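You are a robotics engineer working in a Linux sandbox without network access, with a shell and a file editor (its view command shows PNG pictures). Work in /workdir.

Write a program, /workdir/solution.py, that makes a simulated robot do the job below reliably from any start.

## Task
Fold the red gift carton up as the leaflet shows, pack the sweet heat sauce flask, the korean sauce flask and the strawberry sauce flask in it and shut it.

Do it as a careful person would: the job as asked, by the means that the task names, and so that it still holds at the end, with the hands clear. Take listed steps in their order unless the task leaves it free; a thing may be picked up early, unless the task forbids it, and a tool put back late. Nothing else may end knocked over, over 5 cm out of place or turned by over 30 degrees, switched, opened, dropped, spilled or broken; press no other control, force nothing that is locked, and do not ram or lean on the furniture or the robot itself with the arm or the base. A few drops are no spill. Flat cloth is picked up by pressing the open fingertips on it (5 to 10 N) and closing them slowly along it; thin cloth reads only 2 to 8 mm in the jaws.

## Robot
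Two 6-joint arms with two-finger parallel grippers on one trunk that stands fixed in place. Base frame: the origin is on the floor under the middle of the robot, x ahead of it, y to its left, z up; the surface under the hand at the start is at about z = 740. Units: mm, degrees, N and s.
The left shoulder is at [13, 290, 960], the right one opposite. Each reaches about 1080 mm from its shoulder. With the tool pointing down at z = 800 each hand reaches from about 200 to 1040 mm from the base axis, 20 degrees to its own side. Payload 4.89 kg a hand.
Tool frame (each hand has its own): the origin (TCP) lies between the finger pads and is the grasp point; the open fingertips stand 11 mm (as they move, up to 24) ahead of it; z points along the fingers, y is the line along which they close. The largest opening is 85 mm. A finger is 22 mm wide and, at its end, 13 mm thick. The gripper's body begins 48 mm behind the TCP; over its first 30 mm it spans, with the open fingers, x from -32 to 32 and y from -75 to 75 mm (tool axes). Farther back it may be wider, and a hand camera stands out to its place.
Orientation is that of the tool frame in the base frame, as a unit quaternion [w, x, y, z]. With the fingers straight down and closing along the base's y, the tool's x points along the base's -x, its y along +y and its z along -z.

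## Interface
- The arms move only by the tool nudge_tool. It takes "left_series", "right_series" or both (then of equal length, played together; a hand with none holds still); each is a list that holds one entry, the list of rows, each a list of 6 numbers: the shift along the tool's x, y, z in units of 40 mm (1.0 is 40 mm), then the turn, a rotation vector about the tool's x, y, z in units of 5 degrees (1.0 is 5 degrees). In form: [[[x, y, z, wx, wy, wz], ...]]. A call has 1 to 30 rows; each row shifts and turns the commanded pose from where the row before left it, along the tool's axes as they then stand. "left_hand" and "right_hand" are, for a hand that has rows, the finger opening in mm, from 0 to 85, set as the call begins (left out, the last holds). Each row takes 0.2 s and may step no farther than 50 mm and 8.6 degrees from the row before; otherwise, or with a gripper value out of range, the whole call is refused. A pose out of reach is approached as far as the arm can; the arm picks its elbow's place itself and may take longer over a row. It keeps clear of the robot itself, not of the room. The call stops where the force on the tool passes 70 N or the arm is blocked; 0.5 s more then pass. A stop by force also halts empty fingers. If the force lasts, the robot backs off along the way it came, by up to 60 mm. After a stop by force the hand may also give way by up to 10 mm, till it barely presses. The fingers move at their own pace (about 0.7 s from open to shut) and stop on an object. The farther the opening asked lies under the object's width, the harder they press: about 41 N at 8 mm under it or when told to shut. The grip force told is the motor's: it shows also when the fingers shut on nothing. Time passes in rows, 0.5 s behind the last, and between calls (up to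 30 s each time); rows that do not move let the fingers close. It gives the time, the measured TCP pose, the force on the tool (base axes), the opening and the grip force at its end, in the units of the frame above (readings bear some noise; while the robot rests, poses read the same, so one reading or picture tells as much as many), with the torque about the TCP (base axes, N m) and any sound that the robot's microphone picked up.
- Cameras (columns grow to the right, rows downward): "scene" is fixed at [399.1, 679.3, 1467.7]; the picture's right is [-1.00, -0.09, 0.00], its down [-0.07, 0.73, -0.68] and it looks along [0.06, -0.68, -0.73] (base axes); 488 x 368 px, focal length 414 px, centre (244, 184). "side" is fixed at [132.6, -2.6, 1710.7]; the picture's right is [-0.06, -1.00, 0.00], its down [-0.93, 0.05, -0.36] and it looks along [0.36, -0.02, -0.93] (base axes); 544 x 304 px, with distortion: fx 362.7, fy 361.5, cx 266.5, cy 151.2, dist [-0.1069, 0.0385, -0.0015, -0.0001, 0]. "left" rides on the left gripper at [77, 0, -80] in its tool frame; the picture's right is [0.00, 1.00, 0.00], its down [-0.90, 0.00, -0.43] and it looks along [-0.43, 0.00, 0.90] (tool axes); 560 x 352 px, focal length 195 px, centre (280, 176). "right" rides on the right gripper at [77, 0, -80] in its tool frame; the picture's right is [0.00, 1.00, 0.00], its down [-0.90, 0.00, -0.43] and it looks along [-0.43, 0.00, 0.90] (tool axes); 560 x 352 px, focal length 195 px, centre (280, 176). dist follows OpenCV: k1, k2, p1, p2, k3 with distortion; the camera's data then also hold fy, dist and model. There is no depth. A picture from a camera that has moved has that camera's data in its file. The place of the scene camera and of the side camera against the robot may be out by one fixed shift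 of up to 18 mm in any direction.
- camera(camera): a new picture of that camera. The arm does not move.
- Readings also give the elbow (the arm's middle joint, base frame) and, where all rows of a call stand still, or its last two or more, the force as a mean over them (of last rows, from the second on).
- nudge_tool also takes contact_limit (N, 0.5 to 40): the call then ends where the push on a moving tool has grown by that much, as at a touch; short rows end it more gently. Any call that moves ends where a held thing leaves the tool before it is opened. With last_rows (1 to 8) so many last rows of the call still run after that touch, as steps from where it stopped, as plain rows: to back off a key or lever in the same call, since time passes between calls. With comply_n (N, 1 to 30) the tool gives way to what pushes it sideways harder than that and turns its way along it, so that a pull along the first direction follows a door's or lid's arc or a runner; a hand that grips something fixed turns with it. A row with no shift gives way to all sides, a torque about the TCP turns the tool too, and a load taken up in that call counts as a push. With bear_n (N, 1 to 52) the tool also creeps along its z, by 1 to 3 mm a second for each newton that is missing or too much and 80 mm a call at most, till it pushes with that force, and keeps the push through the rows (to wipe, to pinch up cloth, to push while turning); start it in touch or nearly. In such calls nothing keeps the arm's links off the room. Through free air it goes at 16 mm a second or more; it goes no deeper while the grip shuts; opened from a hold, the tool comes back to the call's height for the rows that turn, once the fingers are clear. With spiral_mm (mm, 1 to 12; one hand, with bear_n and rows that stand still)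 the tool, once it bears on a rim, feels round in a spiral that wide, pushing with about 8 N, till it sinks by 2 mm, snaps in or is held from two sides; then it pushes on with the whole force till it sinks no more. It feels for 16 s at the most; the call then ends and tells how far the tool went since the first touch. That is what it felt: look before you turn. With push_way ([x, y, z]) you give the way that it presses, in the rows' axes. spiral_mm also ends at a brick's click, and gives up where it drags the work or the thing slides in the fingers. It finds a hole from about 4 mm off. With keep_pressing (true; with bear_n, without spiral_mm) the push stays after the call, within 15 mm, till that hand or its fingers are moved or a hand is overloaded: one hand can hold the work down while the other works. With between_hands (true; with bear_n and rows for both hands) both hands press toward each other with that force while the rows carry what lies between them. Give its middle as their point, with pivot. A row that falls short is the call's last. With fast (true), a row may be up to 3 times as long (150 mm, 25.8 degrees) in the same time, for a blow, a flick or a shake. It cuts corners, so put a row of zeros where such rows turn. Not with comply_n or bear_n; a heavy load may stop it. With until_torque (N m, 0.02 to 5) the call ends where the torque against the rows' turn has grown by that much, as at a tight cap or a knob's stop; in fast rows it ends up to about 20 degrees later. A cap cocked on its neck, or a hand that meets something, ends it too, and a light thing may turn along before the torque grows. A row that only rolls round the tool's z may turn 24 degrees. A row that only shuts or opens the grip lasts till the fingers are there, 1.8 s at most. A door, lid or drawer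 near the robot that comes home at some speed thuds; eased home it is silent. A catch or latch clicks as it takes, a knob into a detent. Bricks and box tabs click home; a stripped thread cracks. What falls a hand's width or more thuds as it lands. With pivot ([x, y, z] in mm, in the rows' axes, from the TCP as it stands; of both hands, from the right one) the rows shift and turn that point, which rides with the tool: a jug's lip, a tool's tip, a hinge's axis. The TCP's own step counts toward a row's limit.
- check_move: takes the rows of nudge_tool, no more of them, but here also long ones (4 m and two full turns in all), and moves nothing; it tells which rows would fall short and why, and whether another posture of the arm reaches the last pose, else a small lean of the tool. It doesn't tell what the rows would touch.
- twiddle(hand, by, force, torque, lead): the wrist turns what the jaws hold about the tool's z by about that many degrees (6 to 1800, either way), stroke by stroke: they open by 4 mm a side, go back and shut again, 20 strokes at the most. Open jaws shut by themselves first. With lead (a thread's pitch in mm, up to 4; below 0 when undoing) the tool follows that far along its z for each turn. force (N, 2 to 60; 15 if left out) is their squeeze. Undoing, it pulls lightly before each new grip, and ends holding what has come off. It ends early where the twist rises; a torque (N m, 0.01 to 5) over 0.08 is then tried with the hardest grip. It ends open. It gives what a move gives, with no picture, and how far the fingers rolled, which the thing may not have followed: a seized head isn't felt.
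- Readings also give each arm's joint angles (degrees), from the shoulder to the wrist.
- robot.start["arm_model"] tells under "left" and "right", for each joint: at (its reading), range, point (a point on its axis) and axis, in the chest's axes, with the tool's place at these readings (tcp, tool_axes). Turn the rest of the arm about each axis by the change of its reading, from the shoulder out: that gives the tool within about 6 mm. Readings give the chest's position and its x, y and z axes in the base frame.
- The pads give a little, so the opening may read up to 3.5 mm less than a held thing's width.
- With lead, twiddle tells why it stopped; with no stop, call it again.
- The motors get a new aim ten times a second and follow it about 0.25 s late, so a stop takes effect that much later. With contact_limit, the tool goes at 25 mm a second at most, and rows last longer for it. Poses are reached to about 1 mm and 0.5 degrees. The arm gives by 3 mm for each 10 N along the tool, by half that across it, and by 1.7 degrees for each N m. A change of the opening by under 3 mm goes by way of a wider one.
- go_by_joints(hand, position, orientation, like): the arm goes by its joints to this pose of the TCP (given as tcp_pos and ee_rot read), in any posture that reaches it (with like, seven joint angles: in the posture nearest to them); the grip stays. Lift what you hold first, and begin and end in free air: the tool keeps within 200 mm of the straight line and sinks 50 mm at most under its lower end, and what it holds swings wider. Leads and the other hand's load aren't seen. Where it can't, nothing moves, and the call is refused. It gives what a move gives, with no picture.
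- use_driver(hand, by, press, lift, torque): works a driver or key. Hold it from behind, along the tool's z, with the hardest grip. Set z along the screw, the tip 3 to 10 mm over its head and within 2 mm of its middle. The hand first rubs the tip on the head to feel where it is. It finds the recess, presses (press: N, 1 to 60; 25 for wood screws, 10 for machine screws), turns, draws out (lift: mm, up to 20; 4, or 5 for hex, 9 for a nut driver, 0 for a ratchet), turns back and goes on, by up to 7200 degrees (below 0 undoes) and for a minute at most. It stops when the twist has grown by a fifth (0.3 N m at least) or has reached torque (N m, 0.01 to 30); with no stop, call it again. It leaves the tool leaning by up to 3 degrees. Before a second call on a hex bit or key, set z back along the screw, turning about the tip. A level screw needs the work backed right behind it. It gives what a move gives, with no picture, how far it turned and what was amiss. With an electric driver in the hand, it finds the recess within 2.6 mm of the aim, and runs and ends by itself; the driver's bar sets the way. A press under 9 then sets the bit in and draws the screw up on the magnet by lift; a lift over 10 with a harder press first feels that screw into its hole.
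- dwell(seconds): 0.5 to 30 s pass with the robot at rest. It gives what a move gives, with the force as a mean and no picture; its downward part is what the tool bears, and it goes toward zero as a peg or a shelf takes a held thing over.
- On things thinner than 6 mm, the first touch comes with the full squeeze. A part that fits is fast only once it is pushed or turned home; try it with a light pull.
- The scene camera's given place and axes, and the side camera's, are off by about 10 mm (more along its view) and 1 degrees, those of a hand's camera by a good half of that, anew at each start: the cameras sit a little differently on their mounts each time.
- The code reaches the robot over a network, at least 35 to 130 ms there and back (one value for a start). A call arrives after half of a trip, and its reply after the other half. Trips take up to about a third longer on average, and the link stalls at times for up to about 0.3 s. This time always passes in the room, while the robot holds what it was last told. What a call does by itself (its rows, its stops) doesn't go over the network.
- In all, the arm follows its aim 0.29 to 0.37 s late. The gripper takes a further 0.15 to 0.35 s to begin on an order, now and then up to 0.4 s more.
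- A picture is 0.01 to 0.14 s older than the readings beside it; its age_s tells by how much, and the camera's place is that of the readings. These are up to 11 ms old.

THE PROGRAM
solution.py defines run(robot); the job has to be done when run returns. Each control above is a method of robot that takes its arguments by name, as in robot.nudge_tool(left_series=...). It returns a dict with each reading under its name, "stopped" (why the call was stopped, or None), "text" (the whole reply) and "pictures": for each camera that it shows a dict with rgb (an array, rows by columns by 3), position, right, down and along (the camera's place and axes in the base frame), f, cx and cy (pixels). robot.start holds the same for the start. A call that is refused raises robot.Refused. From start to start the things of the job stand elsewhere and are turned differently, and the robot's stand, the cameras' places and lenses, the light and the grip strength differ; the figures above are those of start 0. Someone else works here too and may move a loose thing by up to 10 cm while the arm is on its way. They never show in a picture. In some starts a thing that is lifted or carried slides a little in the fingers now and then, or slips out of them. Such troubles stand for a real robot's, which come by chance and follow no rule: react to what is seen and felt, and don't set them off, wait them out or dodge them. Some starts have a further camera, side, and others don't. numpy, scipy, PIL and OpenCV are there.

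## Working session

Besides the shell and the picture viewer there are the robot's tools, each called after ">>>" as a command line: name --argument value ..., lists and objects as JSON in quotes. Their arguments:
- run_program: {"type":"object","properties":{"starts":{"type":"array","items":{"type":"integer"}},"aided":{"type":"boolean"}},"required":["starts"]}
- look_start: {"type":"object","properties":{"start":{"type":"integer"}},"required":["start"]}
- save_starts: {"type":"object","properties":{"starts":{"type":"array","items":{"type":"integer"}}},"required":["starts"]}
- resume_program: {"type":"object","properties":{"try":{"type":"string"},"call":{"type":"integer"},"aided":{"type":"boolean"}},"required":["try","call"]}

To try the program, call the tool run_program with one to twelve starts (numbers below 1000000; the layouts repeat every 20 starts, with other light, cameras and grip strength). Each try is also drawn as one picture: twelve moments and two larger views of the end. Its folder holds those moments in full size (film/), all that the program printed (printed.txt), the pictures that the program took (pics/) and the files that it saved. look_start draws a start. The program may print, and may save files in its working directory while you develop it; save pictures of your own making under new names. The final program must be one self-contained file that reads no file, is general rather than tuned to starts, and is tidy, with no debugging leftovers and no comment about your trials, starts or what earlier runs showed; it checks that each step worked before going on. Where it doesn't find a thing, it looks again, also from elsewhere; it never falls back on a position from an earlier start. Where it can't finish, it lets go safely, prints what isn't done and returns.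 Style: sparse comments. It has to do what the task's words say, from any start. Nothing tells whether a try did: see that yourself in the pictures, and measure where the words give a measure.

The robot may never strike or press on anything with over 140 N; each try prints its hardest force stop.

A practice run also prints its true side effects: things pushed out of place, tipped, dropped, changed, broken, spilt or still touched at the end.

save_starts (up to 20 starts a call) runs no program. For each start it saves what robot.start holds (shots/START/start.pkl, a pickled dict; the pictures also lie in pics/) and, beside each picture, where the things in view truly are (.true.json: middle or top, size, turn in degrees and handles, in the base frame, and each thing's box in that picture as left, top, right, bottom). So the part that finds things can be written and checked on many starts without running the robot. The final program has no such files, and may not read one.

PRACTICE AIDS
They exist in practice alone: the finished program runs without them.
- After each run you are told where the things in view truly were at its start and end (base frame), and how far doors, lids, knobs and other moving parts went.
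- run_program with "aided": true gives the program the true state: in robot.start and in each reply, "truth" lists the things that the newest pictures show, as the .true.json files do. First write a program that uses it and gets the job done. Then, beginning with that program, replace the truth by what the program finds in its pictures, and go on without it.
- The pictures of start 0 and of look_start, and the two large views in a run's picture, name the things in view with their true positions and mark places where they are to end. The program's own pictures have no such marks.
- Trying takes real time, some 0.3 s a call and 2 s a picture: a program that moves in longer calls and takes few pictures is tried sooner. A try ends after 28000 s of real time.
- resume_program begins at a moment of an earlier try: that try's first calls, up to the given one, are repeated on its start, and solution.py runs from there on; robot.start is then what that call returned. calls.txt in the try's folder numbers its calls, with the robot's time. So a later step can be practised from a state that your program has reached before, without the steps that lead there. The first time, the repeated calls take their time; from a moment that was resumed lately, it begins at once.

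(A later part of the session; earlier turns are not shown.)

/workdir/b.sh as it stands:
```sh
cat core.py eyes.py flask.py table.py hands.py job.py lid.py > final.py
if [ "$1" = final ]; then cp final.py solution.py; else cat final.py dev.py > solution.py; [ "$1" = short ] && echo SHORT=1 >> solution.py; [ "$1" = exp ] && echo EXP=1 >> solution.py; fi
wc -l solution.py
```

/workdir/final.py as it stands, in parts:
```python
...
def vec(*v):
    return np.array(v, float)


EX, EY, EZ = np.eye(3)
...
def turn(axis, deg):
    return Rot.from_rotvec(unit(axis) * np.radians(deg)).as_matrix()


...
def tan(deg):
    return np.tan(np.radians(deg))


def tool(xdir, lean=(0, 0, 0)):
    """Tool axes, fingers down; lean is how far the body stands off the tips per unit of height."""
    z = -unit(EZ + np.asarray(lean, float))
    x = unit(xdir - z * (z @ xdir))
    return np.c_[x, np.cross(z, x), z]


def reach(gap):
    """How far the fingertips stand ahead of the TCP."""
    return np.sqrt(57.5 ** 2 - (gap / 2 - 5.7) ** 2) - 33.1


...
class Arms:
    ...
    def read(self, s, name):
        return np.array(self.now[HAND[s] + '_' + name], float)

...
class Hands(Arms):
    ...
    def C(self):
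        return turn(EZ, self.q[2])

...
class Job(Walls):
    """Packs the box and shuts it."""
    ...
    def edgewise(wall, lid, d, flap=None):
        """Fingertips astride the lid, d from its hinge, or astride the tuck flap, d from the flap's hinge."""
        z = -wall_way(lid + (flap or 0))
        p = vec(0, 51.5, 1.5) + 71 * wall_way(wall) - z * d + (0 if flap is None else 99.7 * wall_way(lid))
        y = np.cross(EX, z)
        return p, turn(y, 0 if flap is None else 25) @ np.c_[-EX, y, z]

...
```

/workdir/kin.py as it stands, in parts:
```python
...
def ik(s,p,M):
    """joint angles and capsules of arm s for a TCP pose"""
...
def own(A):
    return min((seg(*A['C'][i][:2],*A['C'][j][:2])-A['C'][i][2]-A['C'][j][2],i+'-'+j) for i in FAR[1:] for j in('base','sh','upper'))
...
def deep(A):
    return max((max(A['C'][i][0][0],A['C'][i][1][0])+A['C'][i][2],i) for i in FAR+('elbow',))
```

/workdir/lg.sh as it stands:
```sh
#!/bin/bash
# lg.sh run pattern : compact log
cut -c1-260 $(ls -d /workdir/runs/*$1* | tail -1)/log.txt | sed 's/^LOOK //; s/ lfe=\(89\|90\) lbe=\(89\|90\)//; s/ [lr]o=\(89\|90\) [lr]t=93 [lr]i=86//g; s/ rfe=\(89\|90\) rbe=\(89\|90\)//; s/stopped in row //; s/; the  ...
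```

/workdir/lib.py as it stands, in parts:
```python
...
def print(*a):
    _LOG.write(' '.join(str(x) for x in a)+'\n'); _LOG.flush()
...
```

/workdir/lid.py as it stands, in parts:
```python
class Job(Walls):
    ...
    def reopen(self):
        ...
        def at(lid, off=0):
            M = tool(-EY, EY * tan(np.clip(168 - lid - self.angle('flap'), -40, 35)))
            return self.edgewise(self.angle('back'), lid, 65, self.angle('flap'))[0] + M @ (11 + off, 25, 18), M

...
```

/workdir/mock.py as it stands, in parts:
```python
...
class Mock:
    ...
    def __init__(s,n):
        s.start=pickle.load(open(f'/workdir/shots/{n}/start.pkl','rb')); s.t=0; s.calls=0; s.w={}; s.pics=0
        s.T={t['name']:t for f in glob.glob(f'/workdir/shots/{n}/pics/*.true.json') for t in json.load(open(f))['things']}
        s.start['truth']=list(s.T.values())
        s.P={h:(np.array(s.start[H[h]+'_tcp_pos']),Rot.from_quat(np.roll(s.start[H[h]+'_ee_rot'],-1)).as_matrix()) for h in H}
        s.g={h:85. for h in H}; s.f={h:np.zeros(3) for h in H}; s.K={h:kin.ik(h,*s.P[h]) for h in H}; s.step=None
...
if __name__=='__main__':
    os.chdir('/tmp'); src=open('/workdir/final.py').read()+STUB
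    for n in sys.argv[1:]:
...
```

```bash
cd /workdir && cat kin.py; cat > /tmp/c.py <<'E'
import sys; sys.path.insert(0,'/workdir'); import kin
exec(open('/workdir/final.py').read())
for bx,by,yaw in((525,235,-88),(520,235,-93),(535,240,-84)):
  O=vec(bx,by,740); C=turn(EZ,yaw)
  for lid,flap in((143,60),(138,56),(125,56),(105,60),(55,56)):
    o=[]
    for lean in (-32,-24,-18,-12,0,35):
        M=tool(-EY,EY*tan(lean)); off=25 if lid>60 else 0
        t=Job.edgewise(90,lid,65,flap)[0]+M@(11+off,25,18); p=O+C@(t-M[:,2]*reach(0)); k=kin.ik(-1,p,C@M)
        o.append('%d:%d/%d'%(lean,kin.own(k)[0],kin.deep(k)[0]))
    print(bx,yaw,lid,flap,*o)
E
python3 /tmp/c.py
```

```text
import numpy as np
def ik(s,p,M):
    """joint angles and capsules of arm s for a TCP pose"""
    m=np.array([1,s,1.]); B=np.array([60,-420,959.8])
    p=p*m; z=M[:,2]*m; x=M[:,0]*m; y=M[:,1]*m
    W=p-242*z-B; h=np.hypot(*W[:2])
    q1=np.arctan2(W[1],W[0])-np.arcsin(min(1,132/h))
    r=np.array([np.cos(q1),np.sin(q1),0]); t=np.array([-r[1],r[0],0]); e=np.array([0,0,1.])
    d=-np.cross(t,z); q6=np.degrees(np.arccos(z@t)); d/=np.linalg.norm(d)
    w2=W-100*d; w1=w2-127*t; a,b=w1@r,w1[2]; D=np.hypot(a,b)
    c=(D*D-425**2-392**2)/(2*425*392); q4=np.arccos(np.clip(c,-1,1))
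    q2=np.arctan2(a,b)-np.arctan2(392*np.sin(q4),425+392*np.cos(q4))
    el=425*(np.sin(q2)*r+np.cos(q2)*e)
    q5=np.degrees(q2+q4-np.arctan2(-d[2],d@r)); q7=np.degrees(np.arctan2(np.cross(-d,x)@z,-d@x))
    T=p-B
    C=dict(base=(-200*e,20*e,62),sh=(38*t,158*t,60),upper=(138*t,138*t+el,50),elbow=(el+27*t,el+147*t,55),fore=(el+6*t,w1,38),
      w1=(w1-20*t,w1+120*t,40),w2=(w2-10*d,w2+110*d,40),w3=(W-20*z,W+90*z,40),body=(T-140*z,T-85*z,40),
      knuck=(T-55*z-38*y,T-55*z+38*y,22),cam=(T-96*z+78*x,T-96*z+78*x,24),box=(T-98*z-35*x,T-98*z-35*x,22))
    C={k:((u+B)*m,(v+B)*m,rr) for k,(u,v,rr) in C.items()}
    return dict(q=np.r_[np.degrees([q1,q2,q4]),q5,q6,q7],D=D,h=h,C=C)
def seg(a,b,c,d):
    u,v,w=b-a,d-c,a-c; A,Bb,Cc,D,E=u@u+1e-9,u@v,v@v+1e-9,u@w,v@w
    s=np.clip((Bb*E-Cc*D)/(A*Cc-Bb*Bb+1e-9),0,1); t=np.clip((Bb*s+E)/Cc,0,1); s=np.clip((Bb*t-D)/A,0,1)
    return np.linalg.norm(w+s*u-t*v)
FAR=('fore','w1','w2','w3','body','knuck','cam','box')
def apart(A,B):
    return min((seg(*A['C'][i][:2],*B['C'][j][:2])-A['C'][i][2]-B['C'][j][2]+25*('sh' in(i,j)),i+'-'+j) for i in FAR+('elbow','upper','sh') for j in FAR+('elbow','upper','sh'))
def own(A):
    return min((seg(*A['C'][i][:2],*A['C'][j][:2])-A['C'][i][2]-A['C'][j][2],i+'-'+j) for i in FAR[1:] for j in('base','sh','upper'))
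def wrist(A):
    return min((seg(*A['C'][i][:2],*A['C']['fore'][:2])-A['C'][i][2]-38,i+'-fore') for i in FAR[3:])
def low(A):
    return min((min(A['C'][i][0][2],A['C'][i][1][2])-A['C'][i][2]-740,i) for i in FAR)
def deep(A):
    return max((max(A['C'][i][0][0],A['C'][i][1][0])+A['C'][i][2],i) for i in FAR+('elbow',))
525 -88 143 60 -32:46/402 -24:68/414 -18:89/425 -12:112/435 0:157/457 35:255/600
525 -88 138 56 -32:51/404 -24:75/417 -18:97/427 -12:120/437 0:165/459 35:256/602
525 -88 125 56 -32:70/419 -24:97/432 -18:119/442 -12:142/452 0:185/474 35:265/617
525 -88 105 60 -32:106/453 -24:134/465 -18:155/475 -12:176/486 0:216/508 35:282/651
525 -88 55 56 -32:215/596 -24:234/611 -18:248/622 -12:261/633 0:281/655 35:292/794
520 -93 143 60 -32:29/399 -24:56/412 -18:79/422 -12:103/432 0:152/454 35:253/597
520 -93 138 56 -32:35/401 -24:63/414 -18:87/424 -12:112/435 0:160/456 35:254/599
520 -93 125 56 -32:57/416 -24:87/429 -18:111/439 -12:135/450 0:181/471 35:263/614
520 -93 105 60 -32:97/450 -24:126/463 -18:149/473 -12:172/483 0:213/505 35:281/648
520 -93 55 56 -32:212/593 -24:232/608 -18:247/619 -12:260/630 0:281/652 35:292/791
535 -84 143 60 -32:61/411 -24:81/423 -18:100/433 -12:121/444 0:164/465 35:260/608
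535 -84 138 56 -32:65/413 -24:88/426 -18:108/436 -12:129/446 0:171/468 35:261/610
535 -84 125 56 -32:83/428 -24:108/441 -18:129/451 -12:150/461 0:191/483 35:269/625
535 -84 105 60 -32:117/461 -24:142/474 -18:162/484 -12:183/494 0:220/516 35:286/659
535 -84 55 56 -32:219/604 -24:238/618 -18:251/630 -12:263/641 0:282/663 35:292/801
```

```bash
cd /workdir && sed -i "s/self.angle('flap'), -40, 35)/self.angle('flap'), -20, 32)/" lid.py && ./b.sh exp && python3 -c "import ast;ast.parse(open('solution.py').read())"
```

```text
1463 solution.py
```

>>> run_program --starts '[387,395,381,383,386,389,392,398]' --aided true

```text
start 387: the program ran to its end; ended at 838 s after 495 calls; force stops 0; side effects: none; picture: runs/054_start387/film.png
truly, at the start (base frame, mm): red gift carton middle [403.0, 247.0, 741.0], turned -81.0 degrees; sweet heat sauce flask middle [509.0, -207.0, 752.0], turned 54.0 degrees; red gift carton inside top [407.0, 248.0, 743.0], turned -81.0 degrees; korean sauce flask middle [445.0, -155.0, 752.0], turned 47.0 degrees; strawberry sauce flask middle [381.0, -103.0, 752.0], turned 53.0 degrees; gift carton leaflet middle [716.0, -97.0, 873.0], turned -89.0 degrees; red gift carton left lid wing middle [557.0, 370.0, 741.0], turned to 0.0 degrees (shut 90.0, open 0.0); red gift carton left back ear middle [471.0, 362.0, 741.0], turned to 0.0 degrees (shut 90.0, open 0.0); red gift carton lid middle [573.0, 274.0, 741.0], turned to -0.0 degrees (shut 90.0, open 0.0); red gift carton back wall middle [489.0, 260.0, 741.0], turned to -0.0 degrees (shut 90.0, open 0.0); red gift carton left outer wall middle [384.0, 365.0, 741.0], turned to 0.0 degrees (shut 90.0, open 0.0); red gift carton tuck flap middle [654.0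, 286.0, 741.0], turned to -0.0 degrees (shut 90.0, open 0.0); red gift carton left wall top middle [378.0, 403.0, 741.0], turned to -0.0 degrees (shut 90.0, open 0.0); red gift carton left inner wall middle [373.0, 440.0, 741.0], turned to -0.0 degrees (shut 90.0, open 0.0); red gift carton right lid wing middle [587.0, 176.0, 741.0], turned to 0.0 degrees (shut 90.0, open 0.0); red gift carton right back ear middle [503.0, 159.0, 741.0], turned to 0.0 degrees (shut 90.0, open 0.0)
truly, at the end (base frame, mm): red gift carton middle [536.0, 237.0, 741.0], turned -89.0 degrees; sweet heat sauce flask middle [531.0, 233.0, 751.0], turned 90.0 degrees; red gift carton inside top [540.0, 237.0, 743.0], turned -89.0 degrees; korean sauce flask middle [531.0, 232.0, 768.0], turned 92.0 degrees; strawberry sauce flask middle [533.0, 237.0, 785.0], turned 91.0 degrees; red gift carton right wall top middle [538.0, 157.0, 812.0], turned to 91.5 degrees (shut 90.0, open 0.0); red gift carton left wall top middle [535.0, 318.0, 813.0], turned to 87.3 degrees (shut 90.0, open 0.0); red gift carton right lid wing middle [540.0, 167.0, 784.0], turned to 92.5 degrees (shut 90.0, open 0.0); red gift carton right outer wall middle [538.0, 154.0, 777.0], turned to 89.6 degrees (shut 90.0, open 0.0); red gift carton left outer wall middle [535.0, 321.0, 777.0], turned to 89.6 degrees (shut 90.0, open 0.0); red gift carton left lid wing middle [537.0, 308.0, 784.0], turned to 93.5 degrees (shut 90.0, open 0.0); red gift carton right front ear middle [505.0, 157.0, 778.0], turned to 89.4 degrees (shut 90.0, open 0.0); red gift carton left inner wall middle [535.0, 314.0, 778.0], turned to 92.1 degrees (shut 90.0, open 0.0); red gift carton left front ear middle [502.0, 317.0, 778.0],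 turned to 89.4 degrees (shut 90.0, open 0.0); red gift carton right inner wall middle [537.0, 161.0, 778.0], turned to 87.9 degrees (shut 90.0, open 0.0); red gift carton right back ear middle [566.0, 158.0, 775.0], turned to 89.5 degrees (shut 90.0, open 0.0)
truly, parts that move: red gift carton left lid wing turns from 90 (shut) to 0 (open) degrees: 0 at the start, 0 to 164.7 on the way, 93.5 at the end; red gift carton left back ear turns from 90 (shut) to 0 (open) degrees: 0 at the start, -78.7 to 147.1 on the way, 89.5 at the end; red gift carton lid turns from 90 (shut) to 0 (open) degrees: -0 at the start, -85.7 to 91.6 on the way, 91.5 at the end; red gift carton back wall turns from 90 (shut) to 0 (open) degrees: -0 at the start, -0 to 166.5 on the way, 91.1 at the end; red gift carton left outer wall turns from 90 (shut) to 0 (open) degrees: 0 at the start, -0.2 to 90.4 on the way, 89.6 at the end; red gift carton tuck flap turns from 90 (shut) to 0 (open) degrees: -0 at the start, -16.3 to 112.2 on the way, 88 at the end; red gift carton left wall top turns from 90 (shut) to 0 (open) degrees: -0 at the start, -0 to 93 on the way, 87.3 at the end; red gift carton left inner wall turns from 90 (shut) to 0 (open) degrees: -0 at the start, -0.1 to 138.1 on the way, 92.1 at the end
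The carton is folded, packed and shut.

start 395: the program ran to its end; ended at 792 s after 470 calls; force stops 0; side effects: none; picture: runs/054_start395/film.png
truly, at the start (base frame, mm): red gift carton middle [432.0, 209.0, 741.0], turned -79.0 degrees; sweet heat sauce flask middle [573.0, -113.0, 752.0], turned 175.0 degrees; red gift carton inside top [436.0, 210.0, 743.0], turned -79.0 degrees; korean sauce flask middle [561.0, -194.0, 752.0], turned 168.0 degrees; strawberry sauce flask middle [549.0, -275.0, 752.0], turned 174.0 degrees; cream flask tray middle [564.0, -195.0, 747.0], turned 172.0 degrees; gift carton leaflet middle [785.0, -220.0, 873.0], turned -90.0 degrees; red gift carton back wall middle [518.0, 225.0, 741.0], turned to -0.0 degrees (shut 90.0, open 0.0); red gift carton right back ear middle [536.0, 124.0, 741.0], turned to 0.0 degrees (shut 90.0, open 0.0); red gift carton lid middle [602.0, 241.0, 741.0], turned to -0.0 degrees (shut 90.0, open 0.0); red gift carton right lid wing middle [619.0, 145.0, 741.0], turned to 0.0 degrees (shut 90.0, open 0.0); red gift carton left back ear middle [497.0, 326.0, 741.0], turned to 0.0 degrees (shut 90.0, open 0.0); red gift carton right outer wall middle [455.0, 92.0, 741.0], turned to 0.0 degrees (shut 90.0, open 0.0); red gift carton left lid wing middle [583.0, 337.0, 741.0], turned to 0.0 degrees (shut 90.0, open 0.0); red gift carton right wall top middle [462.0, 54.0, 741.0], turned to -0.0 degrees (shut 90.0, open 0.0); red gift carton left outer wall middle [410.0, 326.0, 741.0], turned to 0.0 degrees (shut 90.0, open 0.0)
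truly, at the end (base frame, mm): red gift carton middle [530.0, 235.0, 741.0], turned -87.0 degrees; sweet heat sauce flask middle [524.0, 232.0, 751.0], turned -87.0 degrees; korean sauce flask middle [524.0, 232.0, 768.0], turned -88.0 degrees; strawberry sauce flask middle [527.0, 232.0, 785.0], turned -87.0 degrees; red gift carton right wall top middle [534.0, 155.0, 812.0], turned to 92.0 degrees (shut 90.0, open 0.0); red gift carton left wall top middle [525.0, 315.0, 813.0], turned to 87.5 degrees (shut 90.0, open 0.0); red gift carton right outer wall middle [534.0, 152.0, 777.0], turned to 89.6 degrees (shut 90.0, open 0.0); red gift carton right lid wing middle [536.0, 165.0, 784.0], turned to 94.5 degrees (shut 90.0, open 0.0); red gift carton left outer wall middle [525.0, 319.0, 777.0], turned to 89.6 degrees (shut 90.0, open 0.0); red gift carton right front ear middle [502.0, 153.0, 777.0], turned to 89.4 degrees (shut 90.0, open 0.0); red gift carton right inner wall middle [534.0, 159.0, 778.0], turned to 87.4 degrees (shut 90.0, open 0.0); red gift carton left inner wall middle [525.0, 311.0, 778.0], turned to 91.9 degrees (shut 90.0, open 0.0); red gift carton left front ear middle [494.0, 313.0, 777.0], turned to 89.4 degrees (shut 90.0, open 0.0); red gift carton left back ear middle [553.0, 317.0, 775.0], turned to 89.5 degrees (shut 90.0, open 0.0); red gift carton lid middle [530.0, 235.0, 810.0], turned to 91.5 degrees (shut 90.0, open 0.0); red gift carton front wall middle [475.0, 232.0, 777.0], turned to 85.0 degrees (shut 90.0, open 0.0)
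truly, parts that move: red gift carton back wall turns from 90 (shut) to 0 (open) degrees: -0 at the start, -0 to 166.1 on the way, 91.1 at the end; red gift carton right back ear turns from 90 (shut) to 0 (open) degrees: 0 at the start, -78.7 to 147.3 on the way, 89.5 at the end; red gift carton lid turns from 90 (shut) to 0 (open) degrees: -0 at the start, -86 to 91.6 on the way, 91.5 at the end; red gift carton right lid wing turns from 90 (shut) to 0 (open) degrees: 0 at the start, 0 to 166.6 on the way, 94.5 at the end; red gift carton left back ear turns from 90 (shut) to 0 (open) degrees: 0 at the start, -78.7 to 147.9 on the way, 89.5 at the end; red gift carton right outer wall turns from 90 (shut) to 0 (open) degrees: 0 at the start, -6.1 to 92.7 on the way, 89.6 at the end; red gift carton left lid wing turns from 90 (shut) to 0 (open) degrees: 0 at the start, 0 to 168.1 on the way, 95.3 at the end; red gift carton right wall top turns from 90 (shut) to 0 (open) degrees: -0 at the start, -0 to 94.7 on the way, 92 at the end
The carton is folded, packed and shut.

start 381: the program ran to its end; ended at 585 s after 352 calls; force stops 0; side effects: none; picture: runs/054_start381/film.png
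truly, at the start (base frame, mm): red gift carton middle [325.0, 329.0, 741.0], turned -74.0 degrees; sweet heat sauce flask middle [464.0, -120.0, 752.0], turned 74.0 degrees; red gift carton inside top [328.0, 330.0, 743.0], turned -74.0 degrees; korean sauce flask middle [387.0, -93.0, 752.0], turned 67.0 degrees; strawberry sauce flask middle [309.0, -66.0, 752.0], turned 73.0 degrees; gift carton leaflet middle [717.0, -50.0, 873.0], turned -93.0 degrees; red gift carton left lid wing middle [463.0, 470.0, 741.0], turned to 0.0 degrees (shut 90.0, open 0.0); red gift carton left back ear middle [379.0, 451.0, 741.0], turned to 0.0 degrees (shut 90.0, open 0.0); red gift carton back wall middle [408.0, 353.0, 741.0], turned to -0.0 degrees (shut 90.0, open 0.0); red gift carton lid middle [490.0, 376.0, 741.0], turned to -0.0 degrees (shut 90.0, open 0.0); red gift carton tuck flap middle [569.0, 398.0, 741.0], turned to -0.0 degrees (shut 90.0, open 0.0); red gift carton left outer wall middle [292.0, 444.0, 741.0], turned to 0.0 degrees (shut 90.0, open 0.0); red gift carton right lid wing middle [516.0, 281.0, 741.0], turned to 0.0 degrees (shut 90.0, open 0.0); red gift carton left wall top middle [282.0, 481.0, 741.0], turned to -0.0 degrees (shut 90.0, open 0.0); red gift carton right back ear middle [435.0, 253.0, 741.0], turned to 0.0 degrees (shut 90.0, open 0.0); red gift carton left inner wall middle [271.0, 517.0, 741.0], turned to -0.0 degrees (shut 90.0, open 0.0)
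truly, at the end (base frame, mm): red gift carton middle [528.0, 236.0, 741.0], turned -88.0 degrees; sweet heat sauce flask middle [522.0, 235.0, 751.0], turned 90.0 degrees; red gift carton inside top [532.0, 236.0, 743.0], turned -88.0 degrees; korean sauce flask middle [387.0, -93.0, 752.0], turned 67.0 degrees; strawberry sauce flask middle [309.0, -66.0, 752.0], turned 73.0 degrees; red gift carton lid middle [625.0, 238.0, 844.0], turned to -43.8 degrees (shut 90.0, open 0.0); red gift carton left wall top middle [526.0, 316.0, 812.0], turned to 92.9 degrees (shut 90.0, open 0.0); red gift carton tuck flap middle [686.0, 240.0, 898.0], turned to 2.4 degrees (shut 90.0, open 0.0); red gift carton left lid wing middle [622.0, 336.0, 844.0], turned to 0.2 degrees (shut 90.0, open 0.0); red gift carton right wall top middle [531.0, 155.0, 812.0], turned to 93.0 degrees (shut 90.0, open 0.0); red gift carton front wall middle [474.0, 234.0, 777.0], turned to 84.9 degrees (shut 90.0, open 0.0); red gift carton right lid wing middle [627.0, 140.0, 844.0], turned to 0.1 degrees (shut 90.0, open 0.0); red gift carton left front ear middle [494.0, 315.0, 777.0], turned to 89.4 degrees (shut 90.0, open 0.0); red gift carton left inner wall middle [526.0, 312.0, 778.0], turned to 86.5 degrees (shut 90.0, open 0.0); red gift carton left outer wall middle [526.0, 319.0, 777.0], turned to 89.6 degrees (shut 90.0, open 0.0); red gift carton left back ear middle [559.0, 316.0, 778.0], turned to 89.5 degrees (shut 90.0, open 0.0)
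truly, parts that move: red gift carton left lid wing turns from 90 (shut) to 0 (open) degrees: 0 at the start, 0 to 0.3 on the way, 0.2 at the end; red gift carton left back ear turns from 90 (shut) to 0 (open) degrees: 0 at the start, -78.8 to 148.1 on the way, 89.5 at the end; red gift carton back wall turns from 90 (shut) to 0 (open) degrees: -0 at the start, -0 to 166.1 on the way, 84.2 at the end; red gift carton lid turns from 90 (shut) to 0 (open) degrees: -0 at the start, -87 to 4.7 on the way, -43.8 at the end; red gift carton tuck flap turns from 90 (shut) to 0 (open) degrees: -0 at the start, -17.5 to 61.5 on the way, 2.4 at the end; red gift carton left outer wall turns from 90 (shut) to 0 (open) degrees: 0 at the start, -0.2 to 90.4 on the way, 89.6 at the end; red gift carton right lid wing turns from 90 (shut) to 0 (open) degrees: 0 at the start, 0 to 0.2 on the way, 0.1 at the end; red gift carton left wall top turns from 90 (shut) to 0 (open) degrees: -0 at the start, -0 to 93.2 on the way, 92.9 at the end
Stopped: the korean flask cannot be picked up. Not done: pack the korean flask, pack the strawberry flask, fold the wings, fold the tuck flap, shut the lid.

start 383: the program ran to its end; ended at 815 s after 483 calls; force stops 0; side effects: none; picture: runs/054_start383/film.png
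truly, at the start (base frame, mm): red gift carton middle [487.0, 180.0, 741.0], turned -56.0 degrees; sweet heat sauce flask middle [422.0, -279.0, 752.0], turned -51.0 degrees; red gift carton inside top [490.0, 183.0, 743.0], turned -56.0 degrees; korean sauce flask middle [488.0, -230.0, 752.0], turned -58.0 degrees; strawberry sauce flask middle [554.0, -182.0, 752.0], turned -52.0 degrees; cream flask tray middle [486.0, -228.0, 747.0], turned -54.0 degrees; gift carton leaflet middle [775.0, -158.0, 873.0], turned -91.0 degrees; red gift carton right back ear middle [615.0, 142.0, 741.0], turned to 0.0 degrees (shut 90.0, open 0.0); red gift carton back wall middle [559.0, 229.0, 741.0], turned to -0.0 degrees (shut 90.0, open 0.0); red gift carton right lid wing middle [684.0, 194.0, 741.0], turned to 0.0 degrees (shut 90.0, open 0.0); red gift carton right outer wall middle [552.0, 81.0, 741.0], turned to 0.0 degrees (shut 90.0, open 0.0); red gift carton right wall top middle [574.0, 49.0, 741.0], turned to -0.0 degrees (shut 90.0, open 0.0); red gift carton lid middle [630.0, 276.0, 741.0], turned to -0.0 degrees (shut 90.0, open 0.0); red gift carton right inner wall middle [595.0, 17.0, 741.0], turned to -0.0 degrees (shut 90.0, open 0.0); red gift carton right front ear middle [472.0, 47.0, 741.0], turned to -0.0 degrees (shut 90.0, open 0.0); red gift carton left back ear middle [501.0, 313.0, 741.0], turned to 0.0 degrees (shut 90.0, open 0.0)
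truly, at the end (base frame, mm): red gift carton middle [539.0, 234.0, 741.0], turned -87.0 degrees; sweet heat sauce flask middle [537.0, 230.0, 751.0], turned -86.0 degrees; red gift carton inside top [543.0, 234.0, 743.0], turned -87.0 degrees; korean sauce flask middle [533.0, 228.0, 768.0], turned -87.0 degrees; strawberry sauce flask middle [540.0, 231.0, 785.0], turned -86.0 degrees; red gift carton left wall top middle [535.0, 314.0, 813.0], turned to 89.3 degrees (shut 90.0, open 0.0); red gift carton right wall top middle [544.0, 154.0, 812.0], turned to 91.8 degrees (shut 90.0, open 0.0); red gift carton left outer wall middle [534.0, 317.0, 777.0], turned to 89.6 degrees (shut 90.0, open 0.0); red gift carton left lid wing middle [537.0, 304.0, 784.0], turned to 93.3 degrees (shut 90.0, open 0.0); red gift carton right outer wall middle [544.0, 150.0, 777.0], turned to 89.6 degrees (shut 90.0, open 0.0); red gift carton right lid wing middle [546.0, 164.0, 784.0], turned to 93.7 degrees (shut 90.0, open 0.0); red gift carton left inner wall middle [535.0, 310.0, 778.0], turned to 90.1 degrees (shut 90.0, open 0.0); red gift carton left front ear middle [504.0, 312.0, 777.0], turned to 89.4 degrees (shut 90.0, open 0.0); red gift carton right inner wall middle [544.0, 157.0, 778.0], turned to 87.6 degrees (shut 90.0, open 0.0); red gift carton right front ear middle [514.0, 152.0, 777.0], turned to 89.4 degrees (shut 90.0, open 0.0); red gift carton left back ear middle [563.0, 315.0, 775.0], turned to 89.5 degrees (shut 90.0, open 0.0)
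truly, parts that move: red gift carton right back ear turns from 90 (shut) to 0 (open) degrees: 0 at the start, -78.8 to 144.9 on the way, 89.5 at the end; red gift carton back wall turns from 90 (shut) to 0 (open) degrees: -0 at the start, -0 to 166 on the way, 91.1 at the end; red gift carton right lid wing turns from 90 (shut) to 0 (open) degrees: 0 at the start, 0 to 165.1 on the way, 93.7 at the end; red gift carton right outer wall turns from 90 (shut) to 0 (open) degrees: 0 at the start, -3.7 to 93.2 on the way, 89.6 at the end; red gift carton right wall top turns from 90 (shut) to 0 (open) degrees: -0 at the start, -0 to 94.8 on the way, 91.8 at the end; red gift carton lid turns from 90 (shut) to 0 (open) degrees: -0 at the start, -85.6 to 91.6 on the way, 91.5 at the end; red gift carton right inner wall turns from 90 (shut) to 0 (open) degrees: -0 at the start, -0.1 to 135.5 on the way, 87.6 at the end; red gift carton right front ear turns from 90 (shut) to 0 (open) degrees: -0 at the start, -78.8 to 146.4 on the way, 89.4 at the end
The carton is folded, packed and shut.

start 386: the program ran to its end; ended at 918 s after 549 calls; force stops 0; side effects: none; picture: runs/054_start386/film.png
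truly, at the start (base frame, mm): red gift carton middle [379.0, 310.0, 741.0], turned -115.0 degrees; sweet heat sauce flask middle [416.0, -50.0, 752.0], turned -82.0 degrees; red gift carton inside top [382.0, 309.0, 743.0], turned -115.0 degrees; korean sauce flask middle [497.0, -43.0, 752.0], turned -89.0 degrees; strawberry sauce flask middle [579.0, -37.0, 752.0], turned -83.0 degrees; gift carton leaflet middle [764.0, -52.0, 873.0], turned -85.0 degrees; cream flask tray middle [497.0, -41.0, 747.0], turned -85.0 degrees; red gift carton left lid wing middle [576.0, 327.0, 741.0], turned to 0.0 degrees (shut 90.0, open 0.0); red gift carton left back ear middle [499.0, 368.0, 741.0], turned to 0.0 degrees (shut 90.0, open 0.0); red gift carton left inner wall middle [461.0, 488.0, 741.0], turned to -0.0 degrees (shut 90.0, open 0.0); red gift carton left wall top middle [445.0, 454.0, 741.0], turned to -0.0 degrees (shut 90.0, open 0.0); red gift carton right lid wing middle [493.0, 149.0, 741.0], turned to 0.0 degrees (shut 90.0, open 0.0); green napkin middle [764.0, 691.0, 755.0]; red gift carton left outer wall middle [429.0, 418.0, 741.0], turned to 0.0 degrees (shut 90.0, open 0.0); red gift carton tuck flap middle [609.0, 203.0, 741.0], turned to -0.0 degrees (shut 90.0, open 0.0); red gift carton lid middle [535.0, 238.0, 741.0], turned to -0.0 degrees (shut 90.0, open 0.0)
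truly, at the end (base frame, mm): red gift carton middle [530.0, 239.0, 741.0], turned -89.0 degrees; sweet heat sauce flask middle [526.0, 234.0, 751.0], turned -88.0 degrees; red gift carton inside top [534.0, 239.0, 743.0], turned -89.0 degrees; korean sauce flask middle [523.0, 232.0, 768.0], turned -90.0 degrees; strawberry sauce flask middle [527.0, 235.0, 785.0], turned -90.0 degrees; red gift carton right wall top middle [531.0, 159.0, 812.0], turned to 90.5 degrees (shut 90.0, open 0.0); red gift carton left wall top middle [529.0, 319.0, 813.0], turned to 87.3 degrees (shut 90.0, open 0.0); red gift carton right outer wall middle [531.0, 155.0, 777.0], turned to 89.6 degrees (shut 90.0, open 0.0); red gift carton right lid wing middle [533.0, 170.0, 784.0], turned to 96.0 degrees (shut 90.0, open 0.0); red gift carton left outer wall middle [529.0, 322.0, 777.0], turned to 89.6 degrees (shut 90.0, open 0.0); red gift carton left lid wing middle [531.0, 309.0, 784.0], turned to 94.4 degrees (shut 90.0, open 0.0); red gift carton right front ear middle [501.0, 158.0, 777.0], turned to 89.4 degrees (shut 90.0, open 0.0); red gift carton right inner wall middle [531.0, 163.0, 778.0], turned to 88.9 degrees (shut 90.0, open 0.0); red gift carton left inner wall middle [529.0, 315.0, 778.0], turned to 92.2 degrees (shut 90.0, open 0.0); red gift carton left front ear middle [498.0, 319.0, 777.0], turned to 89.4 degrees (shut 90.0, open 0.0); red gift carton right back ear middle [559.0, 159.0, 775.0], turned to 89.5 degrees (shut 90.0, open 0.0)
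truly, parts that move: red gift carton left lid wing turns from 90 (shut) to 0 (open) degrees: 0 at the start, 0 to 166.5 on the way, 94.4 at the end; red gift carton left back ear turns from 90 (shut) to 0 (open) degrees: 0 at the start, -78.7 to 148.1 on the way, 89.5 at the end; red gift carton left inner wall turns from 90 (shut) to 0 (open) degrees: -0 at the start, -0 to 136.3 on the way, 92.2 at the end; red gift carton left wall top turns from 90 (shut) to 0 (open) degrees: -0 at the start, -0 to 94.2 on the way, 87.3 at the end; red gift carton right lid wing turns from 90 (shut) to 0 (open) degrees: 0 at the start, 0 to 169.4 on the way, 96 at the end; red gift carton left outer wall turns from 90 (shut) to 0 (open) degrees: 0 at the start, -0.2 to 90.5 on the way, 89.6 at the end; red gift carton tuck flap turns from 90 (shut) to 0 (open) degrees: -0 at the start, -15.8 to 114.7 on the way, 88 at the end; red gift carton lid turns from 90 (shut) to 0 (open) degrees: -0 at the start, -88.9 to 91.6 on the way, 91.5 at the end
The carton is folded, packed and shut.

start 389: the program ran to its end; ended at 828 s after 481 calls; force stops 0; side effects: none; picture: runs/054_start389/film.png
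truly, at the start (base frame, mm): red gift carton middle [538.0, 138.0, 741.0], turned -97.0 degrees; sweet heat sauce flask middle [468.0, -344.0, 752.0], turned -28.0 degrees; red gift carton inside top [542.0, 137.0, 743.0], turned -97.0 degrees; korean sauce flask middle [510.0, -274.0, 752.0], turned -35.0 degrees; strawberry sauce flask middle [553.0, -204.0, 752.0], turned -29.0 degrees; cream flask tray middle [508.0, -273.0, 747.0], turned -31.0 degrees; gift carton leaflet middle [858.0, -212.0, 873.0], turned -87.0 degrees; red gift carton back wall middle [624.0, 127.0, 741.0], turned to -0.0 degrees (shut 90.0, open 0.0); red gift carton left back ear middle [635.0, 230.0, 741.0], turned to 0.0 degrees (shut 90.0, open 0.0); red gift carton right back ear middle [611.0, 26.0, 741.0], turned to 0.0 degrees (shut 90.0, open 0.0); red gift carton left outer wall middle [552.0, 256.0, 741.0], turned to 0.0 degrees (shut 90.0, open 0.0); red gift carton front wall middle [452.0, 148.0, 741.0], turned to -0.0 degrees (shut 90.0, open 0.0); red gift carton right outer wall middle [524.0, 20.0, 741.0], turned to 0.0 degrees (shut 90.0, open 0.0); red gift carton lid middle [709.0, 117.0, 741.0], turned to -0.0 degrees (shut 90.0, open 0.0); red gift carton left wall top middle [557.0, 295.0, 741.0], turned to -0.0 degrees (shut 90.0, open 0.0); red gift carton left front ear middle [465.0, 250.0, 741.0], turned to -0.0 degrees (shut 90.0, open 0.0)
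truly, at the end (base frame, mm): red gift carton middle [530.0, 233.0, 741.0], turned -87.0 degrees; sweet heat sauce flask middle [525.0, 232.0, 751.0], turned 96.0 degrees; red gift carton inside top [534.0, 234.0, 743.0], turned -87.0 degrees; korean sauce flask middle [528.0, 229.0, 768.0], turned 95.0 degrees; strawberry sauce flask middle [532.0, 230.0, 785.0], turned 95.0 degrees; red gift carton left wall top middle [526.0, 314.0, 813.0], turned to 88.3 degrees (shut 90.0, open 0.0); red gift carton right wall top middle [534.0, 153.0, 812.0], turned to 91.5 degrees (shut 90.0, open 0.0); red gift carton left outer wall middle [526.0, 317.0, 777.0], turned to 89.6 degrees (shut 90.0, open 0.0); red gift carton left lid wing middle [529.0, 304.0, 784.0], turned to 94.2 degrees (shut 90.0, open 0.0); red gift carton right outer wall middle [535.0, 150.0, 777.0], turned to 89.6 degrees (shut 90.0, open 0.0); red gift carton right lid wing middle [536.0, 164.0, 784.0], turned to 94.0 degrees (shut 90.0, open 0.0); red gift carton left front ear middle [495.0, 312.0, 777.0], turned to 89.4 degrees (shut 90.0, open 0.0); red gift carton left inner wall middle [526.0, 310.0, 778.0], turned to 91.1 degrees (shut 90.0, open 0.0); red gift carton right front ear middle [503.0, 152.0, 777.0], turned to 89.4 degrees (shut 90.0, open 0.0); red gift carton right inner wall middle [534.0, 157.0, 778.0], turned to 87.9 degrees (shut 90.0, open 0.0); red gift carton left back ear middle [554.0, 315.0, 775.0], turned to 89.5 degrees (shut 90.0, open 0.0)
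truly, parts that move: red gift carton back wall turns from 90 (shut) to 0 (open) degrees: -0 at the start, -0.1 to 166.1 on the way, 91.1 at the end; red gift carton left back ear turns from 90 (shut) to 0 (open) degrees: 0 at the start, -78.8 to 146.8 on the way, 89.5 at the end; red gift carton right back ear turns from 90 (shut) to 0 (open) degrees: 0 at the start, -78.8 to 150.2 on the way, 89.5 at the end; red gift carton left outer wall turns from 90 (shut) to 0 (open) degrees: 0 at the start, -0.2 to 90.4 on the way, 89.6 at the end; red gift carton front wall turns from 90 (shut) to 0 (open) degrees: -0 at the start, -0 to 165.9 on the way, 85.8 at the end; red gift carton right outer wall turns from 90 (shut) to 0 (open) degrees: 0 at the start, -5.3 to 94 on the way, 89.6 at the end; red gift carton lid turns from 90 (shut) to 0 (open) degrees: -0 at the start, -88.9 to 91.6 on the way, 91.5 at the end; red gift carton left wall top turns from 90 (shut) to 0 (open) degrees: -0 at the start, -0 to 94.7 on the way, 88.3 at the end
The carton is folded, packed and shut.

start 392: the program ran to its end; ended at 863 s after 483 calls; force stops 0; side effects: none; picture: runs/054_start392/film.png
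truly, at the start (base frame, mm): red gift carton middle [439.0, 84.0, 741.0], turned -8.0 degrees; sweet heat sauce flask middle [411.0, -204.0, 752.0], turned -175.0 degrees; red gift carton inside top [440.0, 88.0, 743.0], turned -8.0 degrees; korean sauce flask middle [413.0, -286.0, 752.0], turned 178.0 degrees; strawberry sauce flask middle [416.0, -368.0, 752.0], turned -176.0 degrees; red gift carton right back ear middle [553.0, 154.0, 741.0], turned to 0.0 degrees (shut 90.0, open 0.0); red gift carton right lid wing middle [560.0, 240.0, 741.0], turned to 0.0 degrees (shut 90.0, open 0.0); red gift carton right wall top middle [595.0, 62.0, 741.0], turned to -0.0 degrees (shut 90.0, open 0.0); red gift carton right inner wall middle [633.0, 56.0, 741.0], turned to -0.0 degrees (shut 90.0, open 0.0); red gift carton right outer wall middle [557.0, 67.0, 741.0], turned to 0.0 degrees (shut 90.0, open 0.0); red gift carton back wall middle [451.0, 170.0, 741.0], turned to -0.0 degrees (shut 90.0, open 0.0); red gift carton lid middle [463.0, 254.0, 741.0], turned to -0.0 degrees (shut 90.0, open 0.0); red gift carton right front ear middle [529.0, -15.0, 741.0], turned to -0.0 degrees (shut 90.0, open 0.0); red gift carton tuck flap middle [475.0, 335.0, 741.0], turned to -0.0 degrees (shut 90.0, open 0.0); gift carton leaflet middle [726.0, -213.0, 873.0], turned -89.0 degrees; cream flask tray middle [416.0, -286.0, 747.0], turned -178.0 degrees
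truly, at the end (base frame, mm): red gift carton middle [533.0, 235.0, 741.0], turned -87.0 degrees; sweet heat sauce flask middle [532.0, 231.0, 751.0], turned -87.0 degrees; red gift carton inside top [537.0, 235.0, 743.0], turned -87.0 degrees; korean sauce flask middle [530.0, 234.0, 768.0], turned -87.0 degrees; strawberry sauce flask middle [531.0, 232.0, 785.0], turned -86.0 degrees; red gift carton tuck flap middle [587.0, 238.0, 932.0], turned to 57.4 degrees (shut 90.0, open 0.0); red gift carton right lid wing middle [580.0, 168.0, 865.0], turned to 95.4 degrees (shut 90.0, open 0.0); red gift carton lid middle [601.0, 239.0, 861.0], turned to -4.9 degrees (shut 90.0, open 0.0); red gift carton right wall top middle [538.0, 155.0, 812.0], turned to 91.4 degrees (shut 90.0, open 0.0); red gift carton left lid wing middle [571.0, 308.0, 865.0], turned to 93.9 degrees (shut 90.0, open 0.0); red gift carton right outer wall middle [538.0, 152.0, 777.0], turned to 89.6 degrees (shut 90.0, open 0.0); red gift carton right inner wall middle [538.0, 159.0, 778.0], turned to 88.0 degrees (shut 90.0, open 0.0); red gift carton right front ear middle [507.0, 153.0, 777.0], turned to 89.4 degrees (shut 90.0, open 0.0); red gift carton right back ear middle [570.0, 157.0, 778.0], turned to 89.4 degrees (shut 90.0, open 0.0); red gift carton left wall top middle [528.0, 315.0, 813.0], turned to 89.2 degrees (shut 90.0, open 0.0); red gift carton front wall middle [480.0, 232.0, 777.0], turned to 86.5 degrees (shut 90.0, open 0.0)
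truly, parts that move: red gift carton right back ear turns from 90 (shut) to 0 (open) degrees: 0 at the start, -78.8 to 145.3 on the way, 89.4 at the end; red gift carton right lid wing turns from 90 (shut) to 0 (open) degrees: 0 at the start, 0 to 167.9 on the way, 95.4 at the end; red gift carton right wall top turns from 90 (shut) to 0 (open) degrees: -0 at the start, -0 to 94.7 on the way, 91.4 at the end; red gift carton right inner wall turns from 90 (shut) to 0 (open) degrees: -0 at the start, -0.1 to 134.4 on the way, 88 at the end; red gift carton right outer wall turns from 90 (shut) to 0 (open) degrees: 0 at the start, -2 to 93.8 on the way, 89.6 at the end; red gift carton back wall turns from 90 (shut) to 0 (open) degrees: -0 at the start, -0.1 to 166 on the way, 84 at the end; red gift carton lid turns from 90 (shut) to 0 (open) degrees: -0 at the start, -86.5 to 86.1 on the way, -4.9 at the end; red gift carton right front ear turns from 90 (shut) to 0 (open) degrees: -0 at the start, -78.8 to 149.6 on the way, 89.4 at the end
Stopped: a hand met something on its way. Not done: shut the lid.

start 398: the program ran to its end; ended at 821 s after 473 calls; force stops 0; side effects: none; picture: runs/054_start398/film.png
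truly, at the start (base frame, mm): red gift carton middle [575.0, 229.0, 741.0], turned -63.0 degrees; sweet heat sauce flask middle [484.0, -228.0, 752.0], turned -56.0 degrees; red gift carton inside top [579.0, 231.0, 743.0], turned -63.0 degrees; korean sauce flask middle [554.0, -185.0, 752.0], turned -63.0 degrees; strawberry sauce flask middle [624.0, -142.0, 752.0], turned -57.0 degrees; red gift carton front wall middle [498.0, 190.0, 741.0], turned to -0.0 degrees (shut 90.0, open 0.0); red gift carton right front ear middle [545.0, 99.0, 741.0], turned to -0.0 degrees (shut 90.0, open 0.0); red gift carton left front ear middle [452.0, 282.0, 741.0], turned to -0.0 degrees (shut 90.0, open 0.0); red gift carton right outer wall middle [629.0, 123.0, 741.0], turned to 0.0 degrees (shut 90.0, open 0.0); red gift carton left outer wall middle [521.0, 335.0, 741.0], turned to 0.0 degrees (shut 90.0, open 0.0); red gift carton back wall middle [653.0, 269.0, 741.0], turned to -0.0 degrees (shut 90.0, open 0.0); red gift carton right wall top middle [647.0, 88.0, 741.0], turned to -0.0 degrees (shut 90.0, open 0.0); cream flask tray middle [552.0, -183.0, 747.0], turned -59.0 degrees; red gift carton right back ear middle [698.0, 176.0, 741.0], turned to 0.0 degrees (shut 90.0, open 0.0); red gift carton left wall top middle [503.0, 370.0, 741.0], turned to -0.0 degrees (shut 90.0, open 0.0); red gift carton left back ear middle [605.0, 359.0, 741.0], turned to 0.0 degrees (shut 90.0, open 0.0)
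truly, at the end (base frame, mm): red gift carton middle [531.0, 238.0, 741.0], turned -89.0 degrees; sweet heat sauce flask middle [531.0, 235.0, 751.0], turned -87.0 degrees; red gift carton inside top [535.0, 238.0, 743.0], turned -89.0 degrees; strawberry sauce flask middle [528.0, 233.0, 785.0], turned -88.0 degrees; red gift carton right wall top middle [532.0, 158.0, 812.0], turned to 92.3 degrees (shut 90.0, open 0.0); red gift carton left wall top middle [530.0, 319.0, 813.0], turned to 90.1 degrees (shut 90.0, open 0.0); red gift carton right outer wall middle [532.0, 155.0, 777.0], turned to 89.6 degrees (shut 90.0, open 0.0); red gift carton right lid wing middle [534.0, 168.0, 784.0], turned to 93.5 degrees (shut 90.0, open 0.0); red gift carton left outer wall middle [530.0, 322.0, 777.0], turned to 89.6 degrees (shut 90.0, open 0.0); red gift carton left lid wing middle [532.0, 308.0, 784.0], turned to 94.2 degrees (shut 90.0, open 0.0); red gift carton right front ear middle [500.0, 158.0, 778.0], turned to 89.4 degrees (shut 90.0, open 0.0); red gift carton right inner wall middle [532.0, 162.0, 778.0], turned to 87.1 degrees (shut 90.0, open 0.0); red gift carton left inner wall middle [530.0, 315.0, 778.0], turned to 89.3 degrees (shut 90.0, open 0.0); red gift carton left front ear middle [497.0, 318.0, 778.0], turned to 89.4 degrees (shut 90.0, open 0.0); red gift carton left back ear middle [558.0, 319.0, 775.0], turned to 89.5 degrees (shut 90.0, open 0.0); red gift carton right back ear middle [560.0, 159.0, 775.0], turned to 89.5 degrees (shut 90.0, open 0.0)
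truly, parts that move: red gift carton front wall turns from 90 (shut) to 0 (open) degrees: -0 at the start, -0 to 166.1 on the way, 84.5 at the end; red gift carton right front ear turns from 90 (shut) to 0 (open) degrees: -0 at the start, -78.8 to 149.6 on the way, 89.4 at the end; red gift carton left front ear turns from 90 (shut) to 0 (open) degrees: -0 at the start, -78.8 to 147.3 on the way, 89.4 at the end; red gift carton right outer wall turns from 90 (shut) to 0 (open) degrees: 0 at the start, -2.5 to 93.8 on the way, 89.6 at the end; red gift carton left outer wall turns from 90 (shut) to 0 (open) degrees: 0 at the start, -0.2 to 90.4 on the way, 89.6 at the end; red gift carton back wall turns from 90 (shut) to 0 (open) degrees: -0 at the start, -0.1 to 166.1 on the way, 90.1 at the end; red gift carton right wall top turns from 90 (shut) to 0 (open) degrees: -0 at the start, -0 to 94.8 on the way, 92.3 at the end; red gift carton right back ear turns from 90 (shut) to 0 (open) degrees: 0 at the start, -78.7 to 145.8 on the way, 89.5 at the end
The carton is folded, packed and shut.
```

```bash
cd /workdir; ./lg.sh 054_start381 | grep -n "" | sed -n '/seek:/,$p' | cut -c1-170 | head -70
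```

```text
286: seek:1084 travel r [360.3 -138. 191.5] F [0. 0.7 0.2] g 85.2
287:FLASK sweet heat seek:1085 (array([462.6, -120.7]), 74) ([464.0, -120.0, 752.0], 74.0, 0)
288: pick:1110 travel r [358.7 -72.2 71.4] F [1.2 -0. 0.1] g 70.2
289:FLASK sweet heat pick:1111 (array([462. , -119.4]), 74) ([464.0, -120.0, 752.0], 74.0, 0)
290: pick:1119 go r [350. -73.7 32.6] F [-0.2 0.3 -0.8] g 70.2
291: pick:1120 go r [351.4 -74.4 15.3] F [0.8 0.1 -0.3] g 70.2
292: pick:1123 grip r [351.4 -74.3 11.7] F [0.1 -0.2 0. ] g 55.4
293: pick:1124 go r [352.2 -73.9 8.8] F [-0.1 -1.1 0.5] g 55.4
294: pick:1127 grip r [352.2 -73.9 7.9] F [0.3 0.2 0.1] g 50.0
295: stow:1143 play r [2. -6. 100.3] F [-0.8 0.6 -0.4] g 50.0
296:stow:1145 p80 t529 0.92 [522.1 234.4 -87.6] moved 1 err [0.6 0.1] 0.4 | fr=84 ba=84 li=-44
297:FLASK sweet heat stow:1147 (array([514.2, 233. ]), 93) ([516.0, 233.0, 845.0], 93.0, 1)
298: stow:1150 go r [-1. -1.5 64.1] F [1. -0.4 -0.1] g 50.0
299: stow:1151 go r [-0.8 -2.6 29.5] F [-0.3 -0.8 -1.1] g 50.0
300: stow:1152 go r [0.3 -3.1 112.7] F [-0.1 0.6 0.8] g 57.1
301: seek:1084 travel r [357.7 -138.2 186.4] F [-0.4 0. -0.1] g 85.2
302:FLASK korean seek:1085 None ([387.0, -93.0, 752.0], 67.0, 0)
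303: seek:1084 travel r [433.6 -60.9 190.3] F [-0.3 -0.1 0.2] g 85.2
304:FLASK korean seek:1085 None ([387.0, -93.0, 752.0], 67.0, 0)
305: seek:1084 travel r [191.9 -90.6 192.6] F [-0.7 0.3 -0.2] g 85.2
306:FLASK korean seek:1085 (array([384.7, -93. ]), 67) ([387.0, -93.0, 752.0], 67.0, 0)
307: pack:1443 travel r [318.8 -149.6 86.2] F [0.7 0.4 -0.3] g 70.5
308:FLASK korean pack:1444 None ([387.0, -93.0, 752.0], 67.0, 0)
309:FLASK strawberry pack:1444 None ([309.0, -66.0, 752.0], 73.0, 0)
310: seek:1084 travel r [358.4 -137. 190.8] F [-0.1 -0.1 1.1] g 85.1
311:FLASK korean seek:1085 None ([387.0, -93.0, 752.0], 67.0, 0)
312: seek:1084 travel r [432. -58.8 189.9] F [-0.1 -0.8 -0.2] g 85.1
313:FLASK korean seek:1085 None ([387.0, -93.0, 752.0], 67.0, 0)
314: seek:1084 travel r [192.3 -95.8 190.9] F [0.5 0.1 0.4] g 85.1
315:FLASK korean seek:1085 None ([387.0, -93.0, 752.0], 67.0, 0)
316: seek:1084 travel r [292.4 -23.9 191.1] F [-0.4 0.4 -0.2] g 85.1
317:FLASK korean seek:1085 None ([387.0, -93.0, 752.0], 67.0, 0)
318: seek:1084 travel r [80.4 -103.9 189.9] F [-0. -0.5 -1.1] g 85.1
319:FLASK korean seek:1085 (array([384.5, -92.4]), 66) ([387.0, -93.0, 752.0], 67.0, 0)
320: pick:1110 travel r [323.1 -149.1 68.7] F [0. 0.5 -0.4] g 70.2
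321:FLASK korean pick:1111 None ([387.0, -93.0, 752.0], 67.0, 0)
322: pick:1110 travel r [289.9 -137.4 104.7] F [0.3 1.3 0.1] g 70.2
323:FLASK korean pick:1111 None ([387.0, -93.0, 752.0], 67.0, 0)
324: seek:1084 travel r [449.4 -141.9 191.1] F [-0.2 0.3 -0.5] g 85.3
325:FLASK korean seek:1085 None ([387.0, -93.0, 752.0], 67.0, 0)
326: on_top:1158 travel r [-0.7 -2.9 106.9] F [-0.7 -0.2 0.1] g 85.3
327:FLASK sweet heat on_top:1160 None ([522.0, 235.0, 751.0], 90.0, 0)
328:FLASK korean on_top:1160 None ([387.0, -93.0, 752.0], 67.0, 0)
329: on_top:1158 travel r [-24.3 -21.2 128.2] F [0.2 -0.6 0.4] g 85.3
330:FLASK sweet heat on_top:1160 (array([520.1, 235.9]), 90) ([522.0, 235.0, 751.0], 90.0, 0)
331:FLASK korean on_top:1160 None ([387.0, -93.0, 752.0], 67.0, 0)
332:FAILED the korean flask cannot be picked up
333: let_go:1336 play l [-272.9 -26.6 313.1] F [-0.7 -0.2 -0.1] g 61.5
334: let_go:1336 play r [-22.6 -19.3 256. ] F [0.6 1.1 1.9] g 62.0
```

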